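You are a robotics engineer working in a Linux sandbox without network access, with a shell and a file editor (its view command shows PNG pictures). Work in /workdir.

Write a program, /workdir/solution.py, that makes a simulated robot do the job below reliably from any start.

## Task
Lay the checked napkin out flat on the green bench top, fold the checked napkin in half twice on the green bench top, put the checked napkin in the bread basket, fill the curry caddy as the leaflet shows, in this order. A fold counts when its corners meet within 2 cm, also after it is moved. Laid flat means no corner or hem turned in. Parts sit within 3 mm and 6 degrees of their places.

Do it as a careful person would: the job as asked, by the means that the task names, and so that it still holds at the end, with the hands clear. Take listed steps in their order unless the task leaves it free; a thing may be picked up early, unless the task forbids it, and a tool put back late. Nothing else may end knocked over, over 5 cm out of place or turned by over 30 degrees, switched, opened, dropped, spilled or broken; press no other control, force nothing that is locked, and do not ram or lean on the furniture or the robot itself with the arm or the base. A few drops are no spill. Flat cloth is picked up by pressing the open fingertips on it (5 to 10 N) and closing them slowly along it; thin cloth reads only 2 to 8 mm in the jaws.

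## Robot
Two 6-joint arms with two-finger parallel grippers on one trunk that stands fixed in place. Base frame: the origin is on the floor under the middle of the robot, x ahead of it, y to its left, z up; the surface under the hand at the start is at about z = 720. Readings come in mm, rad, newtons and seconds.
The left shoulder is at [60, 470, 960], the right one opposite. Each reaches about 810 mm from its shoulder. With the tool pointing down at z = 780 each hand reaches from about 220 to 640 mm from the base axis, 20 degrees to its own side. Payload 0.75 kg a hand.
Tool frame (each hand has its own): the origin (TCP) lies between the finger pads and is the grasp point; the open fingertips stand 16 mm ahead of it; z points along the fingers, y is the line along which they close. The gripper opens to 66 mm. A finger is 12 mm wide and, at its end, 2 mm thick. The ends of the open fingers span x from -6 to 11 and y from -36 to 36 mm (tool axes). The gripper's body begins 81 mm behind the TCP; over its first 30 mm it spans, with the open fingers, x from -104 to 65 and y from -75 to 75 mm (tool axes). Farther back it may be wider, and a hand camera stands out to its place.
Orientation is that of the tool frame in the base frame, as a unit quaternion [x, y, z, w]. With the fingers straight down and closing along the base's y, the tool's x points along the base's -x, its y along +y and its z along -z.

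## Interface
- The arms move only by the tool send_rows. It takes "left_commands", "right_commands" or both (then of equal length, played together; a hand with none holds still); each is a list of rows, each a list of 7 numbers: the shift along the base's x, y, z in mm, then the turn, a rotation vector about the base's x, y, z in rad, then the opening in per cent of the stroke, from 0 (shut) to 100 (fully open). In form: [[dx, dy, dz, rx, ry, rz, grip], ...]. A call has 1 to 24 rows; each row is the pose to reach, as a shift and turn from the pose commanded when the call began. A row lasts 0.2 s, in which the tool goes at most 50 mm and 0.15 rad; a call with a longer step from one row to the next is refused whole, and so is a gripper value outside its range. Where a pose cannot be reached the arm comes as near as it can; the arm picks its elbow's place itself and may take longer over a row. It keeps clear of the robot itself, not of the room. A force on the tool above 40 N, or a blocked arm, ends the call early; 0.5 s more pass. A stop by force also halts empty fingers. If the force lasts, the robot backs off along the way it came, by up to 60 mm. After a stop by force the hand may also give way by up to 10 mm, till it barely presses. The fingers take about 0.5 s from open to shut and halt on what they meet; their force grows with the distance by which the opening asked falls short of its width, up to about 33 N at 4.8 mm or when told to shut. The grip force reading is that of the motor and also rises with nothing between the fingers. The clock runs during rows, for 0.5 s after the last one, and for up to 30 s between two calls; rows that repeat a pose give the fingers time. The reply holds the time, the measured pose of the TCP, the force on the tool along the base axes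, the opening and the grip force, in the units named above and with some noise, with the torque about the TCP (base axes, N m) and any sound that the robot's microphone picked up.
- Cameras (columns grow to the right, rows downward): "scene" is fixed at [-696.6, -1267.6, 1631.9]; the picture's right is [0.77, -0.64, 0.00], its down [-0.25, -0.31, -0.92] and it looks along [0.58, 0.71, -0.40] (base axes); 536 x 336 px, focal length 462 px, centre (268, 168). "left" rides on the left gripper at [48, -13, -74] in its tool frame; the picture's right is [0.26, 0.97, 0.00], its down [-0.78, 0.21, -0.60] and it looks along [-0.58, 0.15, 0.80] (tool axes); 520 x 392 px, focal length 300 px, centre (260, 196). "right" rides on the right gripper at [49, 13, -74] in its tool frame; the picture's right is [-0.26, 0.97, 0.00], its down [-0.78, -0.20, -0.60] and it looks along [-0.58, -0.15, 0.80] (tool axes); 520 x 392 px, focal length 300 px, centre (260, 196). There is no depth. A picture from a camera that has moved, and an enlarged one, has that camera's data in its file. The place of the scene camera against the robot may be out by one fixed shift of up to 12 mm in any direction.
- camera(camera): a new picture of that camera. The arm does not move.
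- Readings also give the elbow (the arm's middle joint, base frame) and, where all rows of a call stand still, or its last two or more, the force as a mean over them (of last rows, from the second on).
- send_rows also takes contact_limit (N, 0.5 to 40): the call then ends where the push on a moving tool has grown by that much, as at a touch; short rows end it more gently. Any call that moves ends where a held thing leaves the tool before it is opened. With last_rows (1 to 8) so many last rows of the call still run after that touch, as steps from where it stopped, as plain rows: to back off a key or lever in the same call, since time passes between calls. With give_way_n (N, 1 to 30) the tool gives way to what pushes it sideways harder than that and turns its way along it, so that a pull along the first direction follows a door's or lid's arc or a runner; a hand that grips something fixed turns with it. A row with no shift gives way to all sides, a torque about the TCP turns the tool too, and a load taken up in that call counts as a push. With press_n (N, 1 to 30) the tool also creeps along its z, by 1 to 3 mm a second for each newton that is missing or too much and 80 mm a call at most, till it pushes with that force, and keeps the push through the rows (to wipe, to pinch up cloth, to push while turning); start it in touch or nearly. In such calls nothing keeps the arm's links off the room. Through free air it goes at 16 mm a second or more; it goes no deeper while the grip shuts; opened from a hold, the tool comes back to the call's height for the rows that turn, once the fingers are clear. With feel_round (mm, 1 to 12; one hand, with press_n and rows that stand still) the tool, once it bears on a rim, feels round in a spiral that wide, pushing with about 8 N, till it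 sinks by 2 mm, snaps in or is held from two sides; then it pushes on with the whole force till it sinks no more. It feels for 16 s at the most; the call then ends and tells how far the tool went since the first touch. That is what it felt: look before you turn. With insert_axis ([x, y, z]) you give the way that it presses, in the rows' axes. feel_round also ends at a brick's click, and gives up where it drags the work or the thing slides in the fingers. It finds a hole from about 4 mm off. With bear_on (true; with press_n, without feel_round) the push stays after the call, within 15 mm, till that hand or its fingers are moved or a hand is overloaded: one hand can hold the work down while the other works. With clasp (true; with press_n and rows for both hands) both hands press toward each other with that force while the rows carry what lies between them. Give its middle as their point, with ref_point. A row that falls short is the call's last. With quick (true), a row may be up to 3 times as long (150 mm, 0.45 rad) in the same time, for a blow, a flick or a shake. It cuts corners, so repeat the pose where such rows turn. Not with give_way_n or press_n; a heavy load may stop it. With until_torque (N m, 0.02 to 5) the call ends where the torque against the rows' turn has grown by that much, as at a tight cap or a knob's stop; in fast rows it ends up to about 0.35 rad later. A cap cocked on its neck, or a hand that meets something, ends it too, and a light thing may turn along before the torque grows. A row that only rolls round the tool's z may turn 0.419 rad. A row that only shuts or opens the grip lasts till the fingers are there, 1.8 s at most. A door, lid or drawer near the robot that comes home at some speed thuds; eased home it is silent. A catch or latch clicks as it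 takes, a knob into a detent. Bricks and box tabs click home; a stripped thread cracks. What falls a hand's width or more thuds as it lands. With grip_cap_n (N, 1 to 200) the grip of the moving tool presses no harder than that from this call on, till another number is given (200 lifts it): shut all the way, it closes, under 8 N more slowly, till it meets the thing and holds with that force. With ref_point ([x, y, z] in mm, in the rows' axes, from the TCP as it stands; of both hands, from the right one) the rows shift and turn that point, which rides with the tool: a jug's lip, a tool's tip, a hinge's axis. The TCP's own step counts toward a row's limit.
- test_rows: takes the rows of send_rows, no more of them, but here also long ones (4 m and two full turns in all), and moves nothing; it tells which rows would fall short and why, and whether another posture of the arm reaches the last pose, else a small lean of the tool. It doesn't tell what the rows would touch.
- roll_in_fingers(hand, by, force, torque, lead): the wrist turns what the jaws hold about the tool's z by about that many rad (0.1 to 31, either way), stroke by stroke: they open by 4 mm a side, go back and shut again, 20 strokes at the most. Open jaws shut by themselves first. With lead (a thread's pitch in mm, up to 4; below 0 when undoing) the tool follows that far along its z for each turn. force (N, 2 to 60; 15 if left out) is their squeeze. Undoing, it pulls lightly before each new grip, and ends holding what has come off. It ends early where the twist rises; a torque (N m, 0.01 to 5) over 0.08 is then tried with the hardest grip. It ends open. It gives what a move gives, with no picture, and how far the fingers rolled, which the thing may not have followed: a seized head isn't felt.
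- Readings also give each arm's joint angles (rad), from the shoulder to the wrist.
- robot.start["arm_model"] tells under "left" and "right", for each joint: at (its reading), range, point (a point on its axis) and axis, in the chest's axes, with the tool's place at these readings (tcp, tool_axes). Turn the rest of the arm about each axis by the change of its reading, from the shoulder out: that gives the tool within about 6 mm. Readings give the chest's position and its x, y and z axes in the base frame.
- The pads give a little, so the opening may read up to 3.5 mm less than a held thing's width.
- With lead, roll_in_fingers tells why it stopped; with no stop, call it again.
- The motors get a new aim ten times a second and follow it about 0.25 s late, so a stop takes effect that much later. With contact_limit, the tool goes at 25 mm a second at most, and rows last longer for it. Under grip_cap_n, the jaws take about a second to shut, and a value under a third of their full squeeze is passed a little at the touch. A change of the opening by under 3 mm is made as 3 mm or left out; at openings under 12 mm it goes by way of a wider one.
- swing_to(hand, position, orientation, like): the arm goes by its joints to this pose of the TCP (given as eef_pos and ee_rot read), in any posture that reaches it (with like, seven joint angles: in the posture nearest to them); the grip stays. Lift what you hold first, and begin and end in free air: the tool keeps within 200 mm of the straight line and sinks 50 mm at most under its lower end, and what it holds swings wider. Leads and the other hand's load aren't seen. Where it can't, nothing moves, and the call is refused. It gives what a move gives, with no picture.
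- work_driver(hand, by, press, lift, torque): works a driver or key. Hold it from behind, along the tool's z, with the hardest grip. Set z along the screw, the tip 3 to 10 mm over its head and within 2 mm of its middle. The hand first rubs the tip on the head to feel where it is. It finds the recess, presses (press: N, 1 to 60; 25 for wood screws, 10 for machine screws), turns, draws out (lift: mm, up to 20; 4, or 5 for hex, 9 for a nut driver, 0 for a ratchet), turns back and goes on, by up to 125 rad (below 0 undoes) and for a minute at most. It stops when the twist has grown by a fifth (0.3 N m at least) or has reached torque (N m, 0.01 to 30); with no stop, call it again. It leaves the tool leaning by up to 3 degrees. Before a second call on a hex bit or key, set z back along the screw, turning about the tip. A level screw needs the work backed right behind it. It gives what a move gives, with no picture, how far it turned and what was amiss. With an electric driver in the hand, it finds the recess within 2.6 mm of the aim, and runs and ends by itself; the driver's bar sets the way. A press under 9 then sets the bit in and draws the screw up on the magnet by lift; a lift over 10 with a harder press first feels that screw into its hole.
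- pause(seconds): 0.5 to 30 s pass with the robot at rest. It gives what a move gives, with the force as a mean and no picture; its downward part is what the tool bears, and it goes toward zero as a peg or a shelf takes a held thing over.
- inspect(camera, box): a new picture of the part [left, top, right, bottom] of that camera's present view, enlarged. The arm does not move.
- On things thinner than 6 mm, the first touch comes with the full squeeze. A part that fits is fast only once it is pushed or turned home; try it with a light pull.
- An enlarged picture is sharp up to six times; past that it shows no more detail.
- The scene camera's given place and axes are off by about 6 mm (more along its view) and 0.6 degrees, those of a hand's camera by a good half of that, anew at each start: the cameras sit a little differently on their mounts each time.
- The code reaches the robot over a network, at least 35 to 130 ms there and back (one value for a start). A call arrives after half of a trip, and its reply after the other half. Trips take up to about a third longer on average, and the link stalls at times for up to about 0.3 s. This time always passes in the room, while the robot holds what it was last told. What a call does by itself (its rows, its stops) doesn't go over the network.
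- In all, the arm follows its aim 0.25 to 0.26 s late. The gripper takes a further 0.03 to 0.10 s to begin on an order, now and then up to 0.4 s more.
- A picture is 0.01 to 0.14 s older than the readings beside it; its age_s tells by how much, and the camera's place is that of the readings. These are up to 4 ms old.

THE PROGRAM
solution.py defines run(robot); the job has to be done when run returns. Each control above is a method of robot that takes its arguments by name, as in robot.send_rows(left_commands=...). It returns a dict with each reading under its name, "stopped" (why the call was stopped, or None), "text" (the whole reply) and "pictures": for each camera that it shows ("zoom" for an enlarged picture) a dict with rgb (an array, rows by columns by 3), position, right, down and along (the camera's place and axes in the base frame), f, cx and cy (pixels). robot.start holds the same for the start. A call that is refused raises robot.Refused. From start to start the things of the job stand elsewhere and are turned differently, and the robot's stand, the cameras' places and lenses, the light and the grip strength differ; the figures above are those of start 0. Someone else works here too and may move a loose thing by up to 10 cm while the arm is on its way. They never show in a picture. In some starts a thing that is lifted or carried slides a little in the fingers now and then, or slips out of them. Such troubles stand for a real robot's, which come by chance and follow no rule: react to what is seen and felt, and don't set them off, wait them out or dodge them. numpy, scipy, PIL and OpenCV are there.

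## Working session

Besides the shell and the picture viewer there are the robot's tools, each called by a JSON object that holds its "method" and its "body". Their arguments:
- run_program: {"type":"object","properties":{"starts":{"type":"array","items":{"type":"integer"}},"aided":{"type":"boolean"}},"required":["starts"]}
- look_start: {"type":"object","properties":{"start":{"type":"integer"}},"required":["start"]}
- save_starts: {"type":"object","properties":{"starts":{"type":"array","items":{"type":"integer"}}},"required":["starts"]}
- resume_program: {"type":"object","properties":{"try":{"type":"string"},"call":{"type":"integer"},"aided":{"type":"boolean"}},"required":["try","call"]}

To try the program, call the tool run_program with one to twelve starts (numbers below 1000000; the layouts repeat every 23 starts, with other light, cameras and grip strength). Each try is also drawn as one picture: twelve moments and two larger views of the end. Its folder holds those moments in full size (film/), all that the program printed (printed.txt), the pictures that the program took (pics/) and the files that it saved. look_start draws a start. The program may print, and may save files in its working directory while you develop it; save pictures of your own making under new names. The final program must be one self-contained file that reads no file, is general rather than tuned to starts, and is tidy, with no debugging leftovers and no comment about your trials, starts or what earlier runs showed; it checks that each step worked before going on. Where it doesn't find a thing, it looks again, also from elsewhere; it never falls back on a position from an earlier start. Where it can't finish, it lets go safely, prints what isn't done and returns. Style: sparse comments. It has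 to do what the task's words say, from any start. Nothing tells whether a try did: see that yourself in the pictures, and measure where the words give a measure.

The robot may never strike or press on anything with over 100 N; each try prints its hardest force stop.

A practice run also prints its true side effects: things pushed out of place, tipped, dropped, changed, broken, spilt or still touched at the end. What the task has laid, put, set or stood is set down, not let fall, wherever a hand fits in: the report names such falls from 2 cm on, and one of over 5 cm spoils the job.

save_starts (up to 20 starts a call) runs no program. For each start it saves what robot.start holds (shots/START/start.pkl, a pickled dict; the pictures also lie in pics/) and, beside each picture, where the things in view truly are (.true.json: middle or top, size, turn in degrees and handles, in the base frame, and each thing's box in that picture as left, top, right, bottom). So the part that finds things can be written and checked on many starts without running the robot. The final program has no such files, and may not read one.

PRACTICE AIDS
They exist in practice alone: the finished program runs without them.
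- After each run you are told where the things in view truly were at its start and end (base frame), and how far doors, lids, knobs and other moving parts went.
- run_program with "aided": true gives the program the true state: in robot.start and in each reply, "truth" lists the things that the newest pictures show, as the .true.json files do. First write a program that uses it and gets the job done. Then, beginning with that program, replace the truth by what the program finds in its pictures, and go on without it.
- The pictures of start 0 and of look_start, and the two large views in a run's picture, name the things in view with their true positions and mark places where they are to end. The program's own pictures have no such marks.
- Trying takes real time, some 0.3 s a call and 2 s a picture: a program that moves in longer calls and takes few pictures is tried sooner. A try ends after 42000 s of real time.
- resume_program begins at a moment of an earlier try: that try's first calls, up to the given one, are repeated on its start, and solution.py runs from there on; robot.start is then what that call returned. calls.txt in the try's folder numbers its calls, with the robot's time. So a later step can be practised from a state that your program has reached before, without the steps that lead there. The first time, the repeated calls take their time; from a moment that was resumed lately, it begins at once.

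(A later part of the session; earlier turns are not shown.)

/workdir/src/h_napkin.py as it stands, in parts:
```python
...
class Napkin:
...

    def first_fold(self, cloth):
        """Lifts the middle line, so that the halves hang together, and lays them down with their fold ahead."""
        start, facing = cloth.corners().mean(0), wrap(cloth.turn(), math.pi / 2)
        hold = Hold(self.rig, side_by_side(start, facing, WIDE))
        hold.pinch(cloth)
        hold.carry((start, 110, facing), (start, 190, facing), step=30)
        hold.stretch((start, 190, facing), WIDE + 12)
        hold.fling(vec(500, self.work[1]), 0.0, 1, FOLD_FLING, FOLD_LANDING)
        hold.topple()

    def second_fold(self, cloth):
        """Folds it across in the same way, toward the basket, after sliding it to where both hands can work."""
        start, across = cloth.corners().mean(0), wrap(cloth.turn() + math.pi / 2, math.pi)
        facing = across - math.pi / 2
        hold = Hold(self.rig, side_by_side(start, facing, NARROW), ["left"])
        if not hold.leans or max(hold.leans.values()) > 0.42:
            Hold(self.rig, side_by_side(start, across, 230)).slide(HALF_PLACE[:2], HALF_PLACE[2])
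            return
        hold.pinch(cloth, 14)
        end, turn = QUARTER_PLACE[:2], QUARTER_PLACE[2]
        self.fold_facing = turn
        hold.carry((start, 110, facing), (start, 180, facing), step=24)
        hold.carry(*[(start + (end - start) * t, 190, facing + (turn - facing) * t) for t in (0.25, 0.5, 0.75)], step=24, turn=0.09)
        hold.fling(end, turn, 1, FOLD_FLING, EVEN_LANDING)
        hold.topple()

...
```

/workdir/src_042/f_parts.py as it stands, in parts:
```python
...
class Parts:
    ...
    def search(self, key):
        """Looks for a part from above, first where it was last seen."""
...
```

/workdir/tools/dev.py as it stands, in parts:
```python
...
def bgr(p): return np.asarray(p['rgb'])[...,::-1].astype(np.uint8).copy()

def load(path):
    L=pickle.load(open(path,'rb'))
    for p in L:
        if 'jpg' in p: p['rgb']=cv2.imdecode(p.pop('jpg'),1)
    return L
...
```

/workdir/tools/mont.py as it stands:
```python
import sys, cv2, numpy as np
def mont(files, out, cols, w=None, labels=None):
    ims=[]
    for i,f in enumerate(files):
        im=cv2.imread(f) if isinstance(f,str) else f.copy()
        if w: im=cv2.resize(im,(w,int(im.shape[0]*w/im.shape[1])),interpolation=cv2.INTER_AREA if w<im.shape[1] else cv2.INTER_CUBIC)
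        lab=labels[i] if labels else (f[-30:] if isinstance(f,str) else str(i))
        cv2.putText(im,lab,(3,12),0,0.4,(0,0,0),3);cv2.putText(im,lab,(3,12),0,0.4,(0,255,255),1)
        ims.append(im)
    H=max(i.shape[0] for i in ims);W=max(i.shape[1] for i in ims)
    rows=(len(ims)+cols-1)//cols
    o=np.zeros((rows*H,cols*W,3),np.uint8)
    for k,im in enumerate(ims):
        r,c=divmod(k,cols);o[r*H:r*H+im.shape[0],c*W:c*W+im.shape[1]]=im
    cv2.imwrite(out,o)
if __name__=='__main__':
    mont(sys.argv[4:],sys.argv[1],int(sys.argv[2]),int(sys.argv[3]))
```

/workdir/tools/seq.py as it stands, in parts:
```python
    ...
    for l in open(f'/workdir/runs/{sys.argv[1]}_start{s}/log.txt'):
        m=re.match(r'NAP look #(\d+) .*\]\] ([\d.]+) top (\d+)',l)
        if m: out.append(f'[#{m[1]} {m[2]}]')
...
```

```bash
cd /workdir; MIN=0.0 W=130 N=15 python3 tools/ov.py 044 '0,1,2,3,4,6,7,9,10,13,18,21'; cat tools/ov.py
```

```text
# ov.py RUN 'starts' [first look index] : rectified overhead looks, one row per start (up = +x, left = +y)
import sys,re; sys.path.insert(0,'/workdir/tools')
from dev import *
W=int(os.environ.get('W',190)); R=215
def rectified(views,c,W,R=R):
    g=np.dstack(np.meshgrid(np.linspace(c[0]+R,c[0]-R,2*W),np.linspace(c[1]+R,c[1]-R,2*W),indexing='ij')); out=np.zeros((2*W,2*W,3),np.uint8)
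    for v,p in views[::-1]:
        uv=v.pixels(g,2); ok=(uv[...,0]>0)&(uv[...,0]<519)&(uv[...,1]>0)&(uv[...,1]<391); out[ok]=sample(bgr(p),uv)[ok]
    return cv2.resize(out,(W,W),interpolation=cv2.INTER_AREA)
def pairs(d):
    arms,b=run_state(d); L=load(d+'/log.pkl'); out=[]; last=-9
    for p,q in zip(L,L[1:]):
        if p['cam']=='left' and p['tag'].endswith('look') and p['f']<310 and q['f']>310 and q['cam']=='left':
            if q['n']-last>4:
                w=View(arms['left'],p); z=View(arms['left'],q,w.tint); T=[t for t in q['truth'] or [] if 'own_corners' in t]
                out.append(([(z,q),(w,p)],T[0] if T else None,q['n']))
            last=q['n']
    return out
if __name__=='__main__':
  rows=[]
  for s in sys.argv[2].split(','):
    d=glob.glob(f'/workdir/runs/{sys.argv[1]}_*start{s}')[0]; log=open(d+'/log.txt').read().split('\n'); ims=[]
    ev=[(int(re.search(r'#\d+-(\d+)',l)[1]),l.split()[0]+('+' if l.split('->')[0].strip().endswith(' 1.00)') else '-' if '-1.00)' in l else '')) for l in log if re.match(r' \w+ #',l) and not l.startswith(' look')]
    for views,T,n in pairs(d):
        if T is None or T['lies_open']<float(os.environ.get('MIN',.0)): continue
        c=vec(410,20) if not os.environ.get('CEN') else np.array(T['centre'][:2]); im=rectified(views,c,W,int(os.environ.get('R',R))); r=int(os.environ.get('R',R))
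        for k in T['own_corners']: cv2.circle(im,(int((c[1]+r-k[1])/2/r*W),int((c[0]+r-k[0])/2/r*W)),2,(255,0,0),-1)
        e=[x for m,x in ev if m<n]
        cv2.putText(im,f"{s} #{n} {T['lies_open']} {e[-1][:9] if e else ''}",(2,11),0,.4,(0,255,255),1); ims.append(im)
    rows.append(ims)
  n=int(os.environ.get('N',max(map(len,rows))))
  rows=[r[i:i+n] for r in rows for i in range(0,len(r),n)]
  cv2.imwrite('/workdir/view/a.png',np.vstack([np.hstack(r+[np.zeros((W,W,3),np.uint8)]*(n-len(r))) for r in rows]))
```

View /workdir/view/a.png

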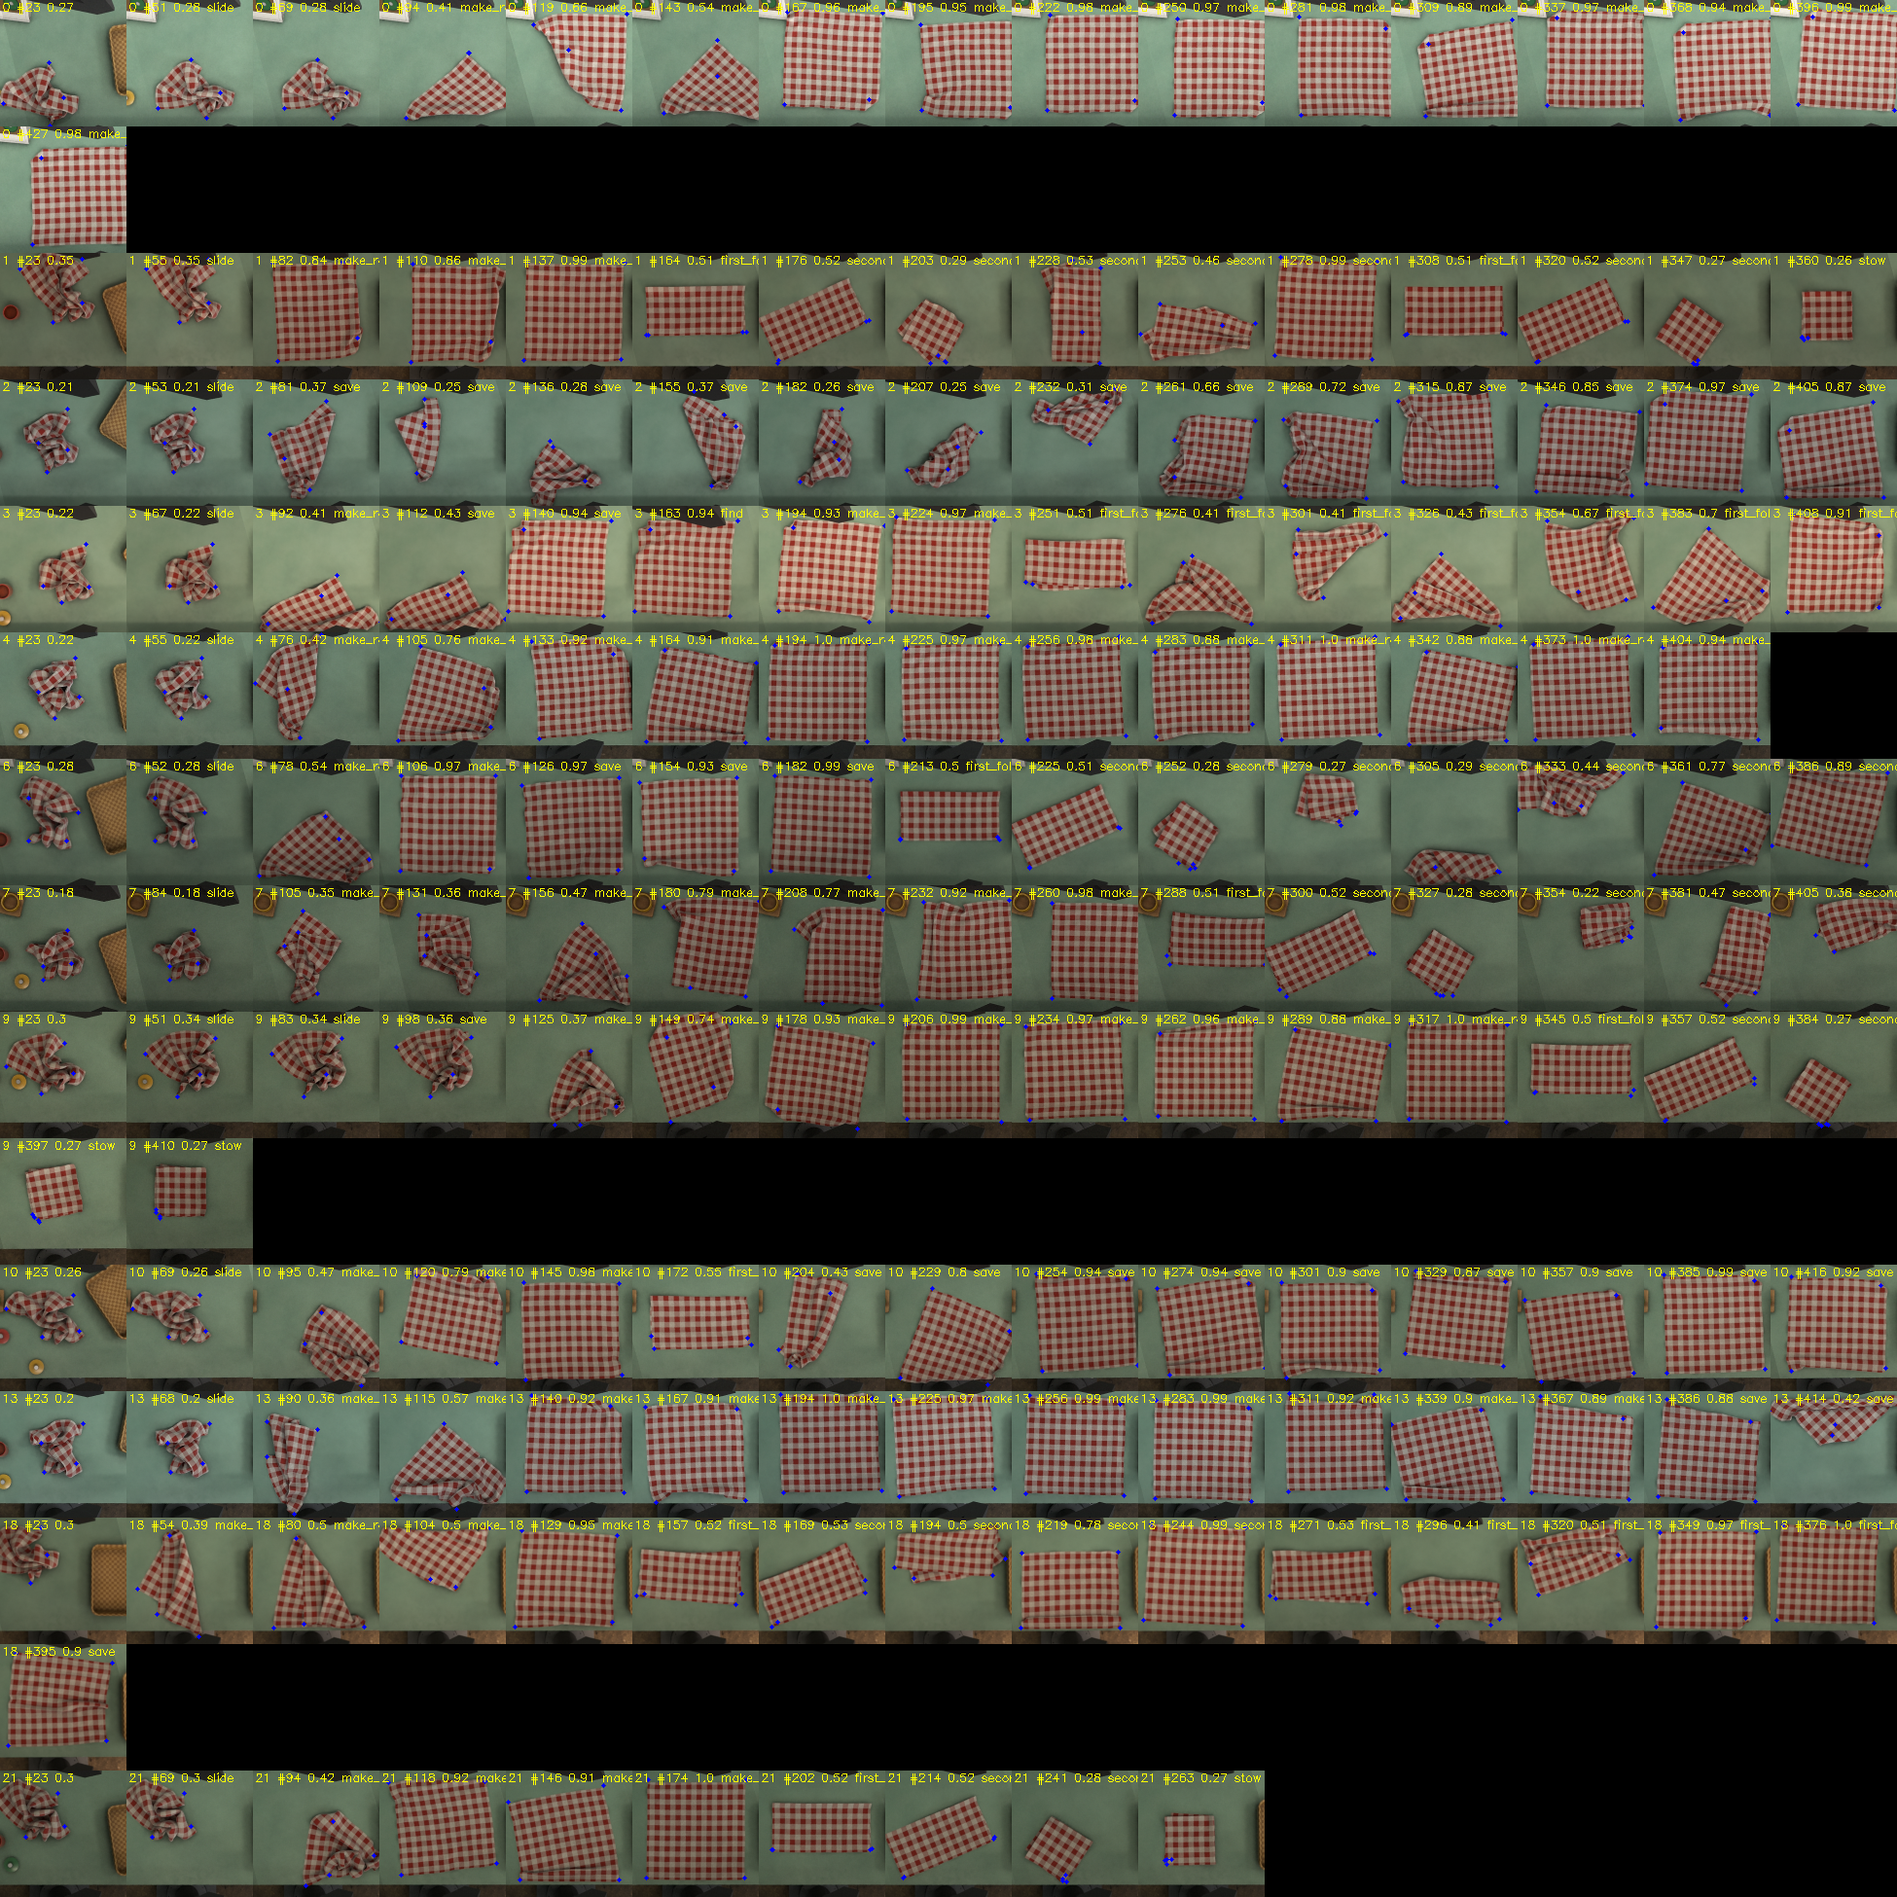

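```bash
cd /workdir; cat > /tmp/f.py <<'E'
import sys,re; sys.path.insert(0,'/workdir/tools')
from dev import *
ims=[];lab=[]
for s in (1,6,21,3,7,9,10,18):
    L=open(f'runs/044_start{s}/log.txt').read().split('\n'); P=None
    for i,l in enumerate(L):
        if l.startswith((' first_fold',' second_fold')) and 'None' in l:
            j=max(k for k in range(i) if L[k].startswith('NAP look')); seg=L[j:i]
            if not any(m.startswith('NAP up') for m in seg): continue
            a,b=map(int,re.search(r'#(\d+)-(\d+)',l).groups())
            C=[np.array(eval(re.search(r'\[\[.*?\]\]',m)[0])) for m in seg if m.startswith(('NAP look','NAP up'))]
            print(s,l[:12],[re.sub(r'\s+',' ',m) for m in seg if re.match(r'\s+M ',m)],re.findall(r'F\[(.*?)\]',[m for m in seg if 'touch l' in m][0]),re.findall(r' o([\d.]+)',[m for m in seg if 'up l' in m][0]),[m for m in seg if m.startswith('PAIRS toppled')][0].split('D')[-1])
            if 'second' in l: print('      ',C[0].tolist(),(C[1]-C[0]).tolist(),re.findall('leans.*floor.*',' '.join(seg))[0][:70],[m.split('->')[1] for m in seg if 'weave' in m])
            P=P or load(f'runs/044_start{s}/log.pkl')
            if 'first' in l:
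              for p in P:
                if a<p['n']<=b and p['tag']=='up': ims.append(bgr(p)[:230]); lab.append(f"{s} #{p['n']} {p['cam']}")
mont(ims,'/workdir/view/a.png',4,440,lab)
E
python3 /tmp/f.py
```

```text
1  first_fold  [' M [0.11, -0.19, 0.05] [-0.02, -0.42, 0.03]'] [' 2.3 -1.8 11.1', ' 1.4  0.1 11.9'] ['1.8', '2.0']  [5, 13, 324, 328, 335, 339]
1  second_fold [' M [0.22, 0.1, -0.03] [0.15, 0.07, -0.1]'] [' 2.2 -1.6 11.6', ' 2.5  1.3 12.4'] ['2.6', '2.4']  [5, 29, 35, 38, 49, 54]
       [[251, 170, 1], [392, -129, 9], [396, -139, 1], [258, 166, 1]] [[-7, -54, 1], [3, 14, 0], [0, 14, 0], [-9, -50, 0]] leans {left:0.30 right:0.35} floor {left:-3.45 right:1.19}     up l [4 [' [ 0.7 -2.9]', ' [-0.7 -0.8]']
1  first_fold  [' M [-0.01, 0.31, 0.05] [0.08, -0.37, 0.02]'] [' 1.7 -0.4  9.9', ' 0.  -0.1 10.8'] ['2.0', '1.8']  [5, 7, 327, 332, 334, 339]
1  second_fold [' M [0.26, 0.12, -0.02] [0.07, 0.06, -0.08]'] [' 2.1 -1.6 12.6', ' 3.3  6.3 10.4'] ['2.6', '3.3']  [3, 13, 14, 16, 21, 21]
       [[393, -139, 1], [256, 165, 1], [252, 171, 3], [391, -131, 2]] [[-17, 21, 0], [6, -18, 0], [8, -20, 1], [-14, 19, 0]] leans {left:0.30 right:0.35} floor {left:-2.91 right:1.43}     up l [4 [' [ 0.4 -2.6]', ' [-1.5 -0.6]']
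6  first_fold  [' M [0.09, 0.41, 0.02] [-0.08, 0.11, 0.04]'] [' 4.  -4.  10.6', ' 2.3  2.2 13. '] ['1.9', '1.7']  [4, 9, 330, 330, 335, 335]
6  second_fold [' M [0.2, 0.11, -0.03] [-0.12, -0.09, 0.0]'] [' 3.2 -3.5  9.1', ' 2.5  6.7 10.6'] ['2.4', '2.9']  [15, 17, 19, 46, 52, 61]
       [[255, 174, 1], [252, 173, 1], [388, -133, 4], [393, -127, 1]] [[-3, -45, 0], [-1, -67, 0], [-13, 34, 0], [11, 23, 0]] leans {left:0.30 right:0.35} floor {left:-2.16 right:0.80}     up l [4 [' [ 2.5 -1.3]', ' [ 1.  -0.2]']
21  first_fold  [' M [0.06, 0.35, 0.04] [-0.02, 0.24, -0.09]'] [' 2.5 -1.1 12.1', ' 2.9  1.7 11.5'] ['2.0', '2.0']  [3, 7, 331, 334, 336, 339]
21  second_fold [' M [0.43, 0.2, -0.08] [0.41, 0.12, -0.03]'] [' 4.3 -2.  13.5', ' 1.7  3.8 11.4'] ['2.6', '4.6']  [9, 12, 15, 16, 23, 23]
       [[259, 174, 2], [391, -134, 2], [397, -136, 1], [262, 172, 1]] [[8, -28, 0], [12, 27, 0], [7, 26, 0], [7, -28, 0]] leans {left:0.30 right:0.35} floor {left:-6.90 right:1.81}     up l [4 [' [ 1.  -2.3]', ' [1.4 2.2]']
3  first_fold  [' M [0.06, -0.06, 0.01] [0.01, -0.32, 0.05]'] [' 1.8 -1.4 10. ', ' 1.3  2.6 10.7'] ['1.9', '1.9']  [25, 28, 306, 328, 332, 354]
7  first_fold  [' M [-0.05, 0.4, 0.07] [0.0, -0.2, 0.04]'] [' 0.2 -2.6 12.5', '0.9 0.4 9.3'] ['1.9', '1.9']  [12, 33, 324, 333, 334, 344]
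7  second_fold [' M [0.15, 0.1, 0.03] [0.18, 0.08, 0.04]'] [' 1.7 -2.3 11.1', '1.7 4.9 8.8'] ['2.2', '2.9']  [10, 13, 22, 34, 44, 55]
       [[246, 162, 1], [269, 185, 1], [395, -125, 1], [392, -136, 2]] [[-1, -59, 0], [-3, -38, 0], [-3, 20, 0], [-4, 22, 0]] leans {left:0.25 right:0.40} floor {left:-3.06 right:-0.11}     up l [ [' [-0.  -0.6]', ' [-1.  -0.7]']
9  first_fold  [' M [-0.05, -0.1, 0.04] [0.05, 0.17, -0.04]'] ['-0.2 -1.  10. ', ' 0.4  0.4 10.2'] ['1.9', '10.6']  [13, 22, 325, 329, 333, 337]
9  second_fold [' M [0.39, 0.11, -0.07] [0.0, -0.04, 0.07]'] [' 6.6 -4.7 13.5', ' 2.1  6.6 10.8'] ['1.8', '2.4']  [11, 15, 22, 24, 28, 34]
       [[378, -140, 1], [400, -140, 1], [256, 161, 1], [252, 163, 13]] [[-28, 29, 0], [-29, 28, 0], [2, -24, 0], [6, -30, 0]] leans {left:0.30 right:0.35} floor {left:-4.11 right:1.60}     up l [4 [' [ 1.1 -1.9]', ' [ 0.5 -0.1]']
10  first_fold  [' M [0.03, 0.29, 0.01] [-0.02, 0.26, 0.08]'] [' 1.  -1.2 11.2', ' 3.9  2.7 11.8'] ['1.9', '2.1']  [27, 42, 320, 326, 331, 340]
18  first_fold  [' M [0.09, 0.06, 0.03] [-0.05, 0.43, 0.0]'] [' 0.5 -0.1  9.5', ' 4.   2.8 12. '] ['2.0', '1.8']  [25, 42, 312, 330, 337, 355]
18  first_fold  [' M [0.03, 0.26, 0.02] [-0.03, -0.22, 0.07]'] ['-0.7  0.1 10.5', ' 0.6  0.1 11.2'] ['1.8', '2.0']  [21, 41, 311, 331, 336, 355]
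```

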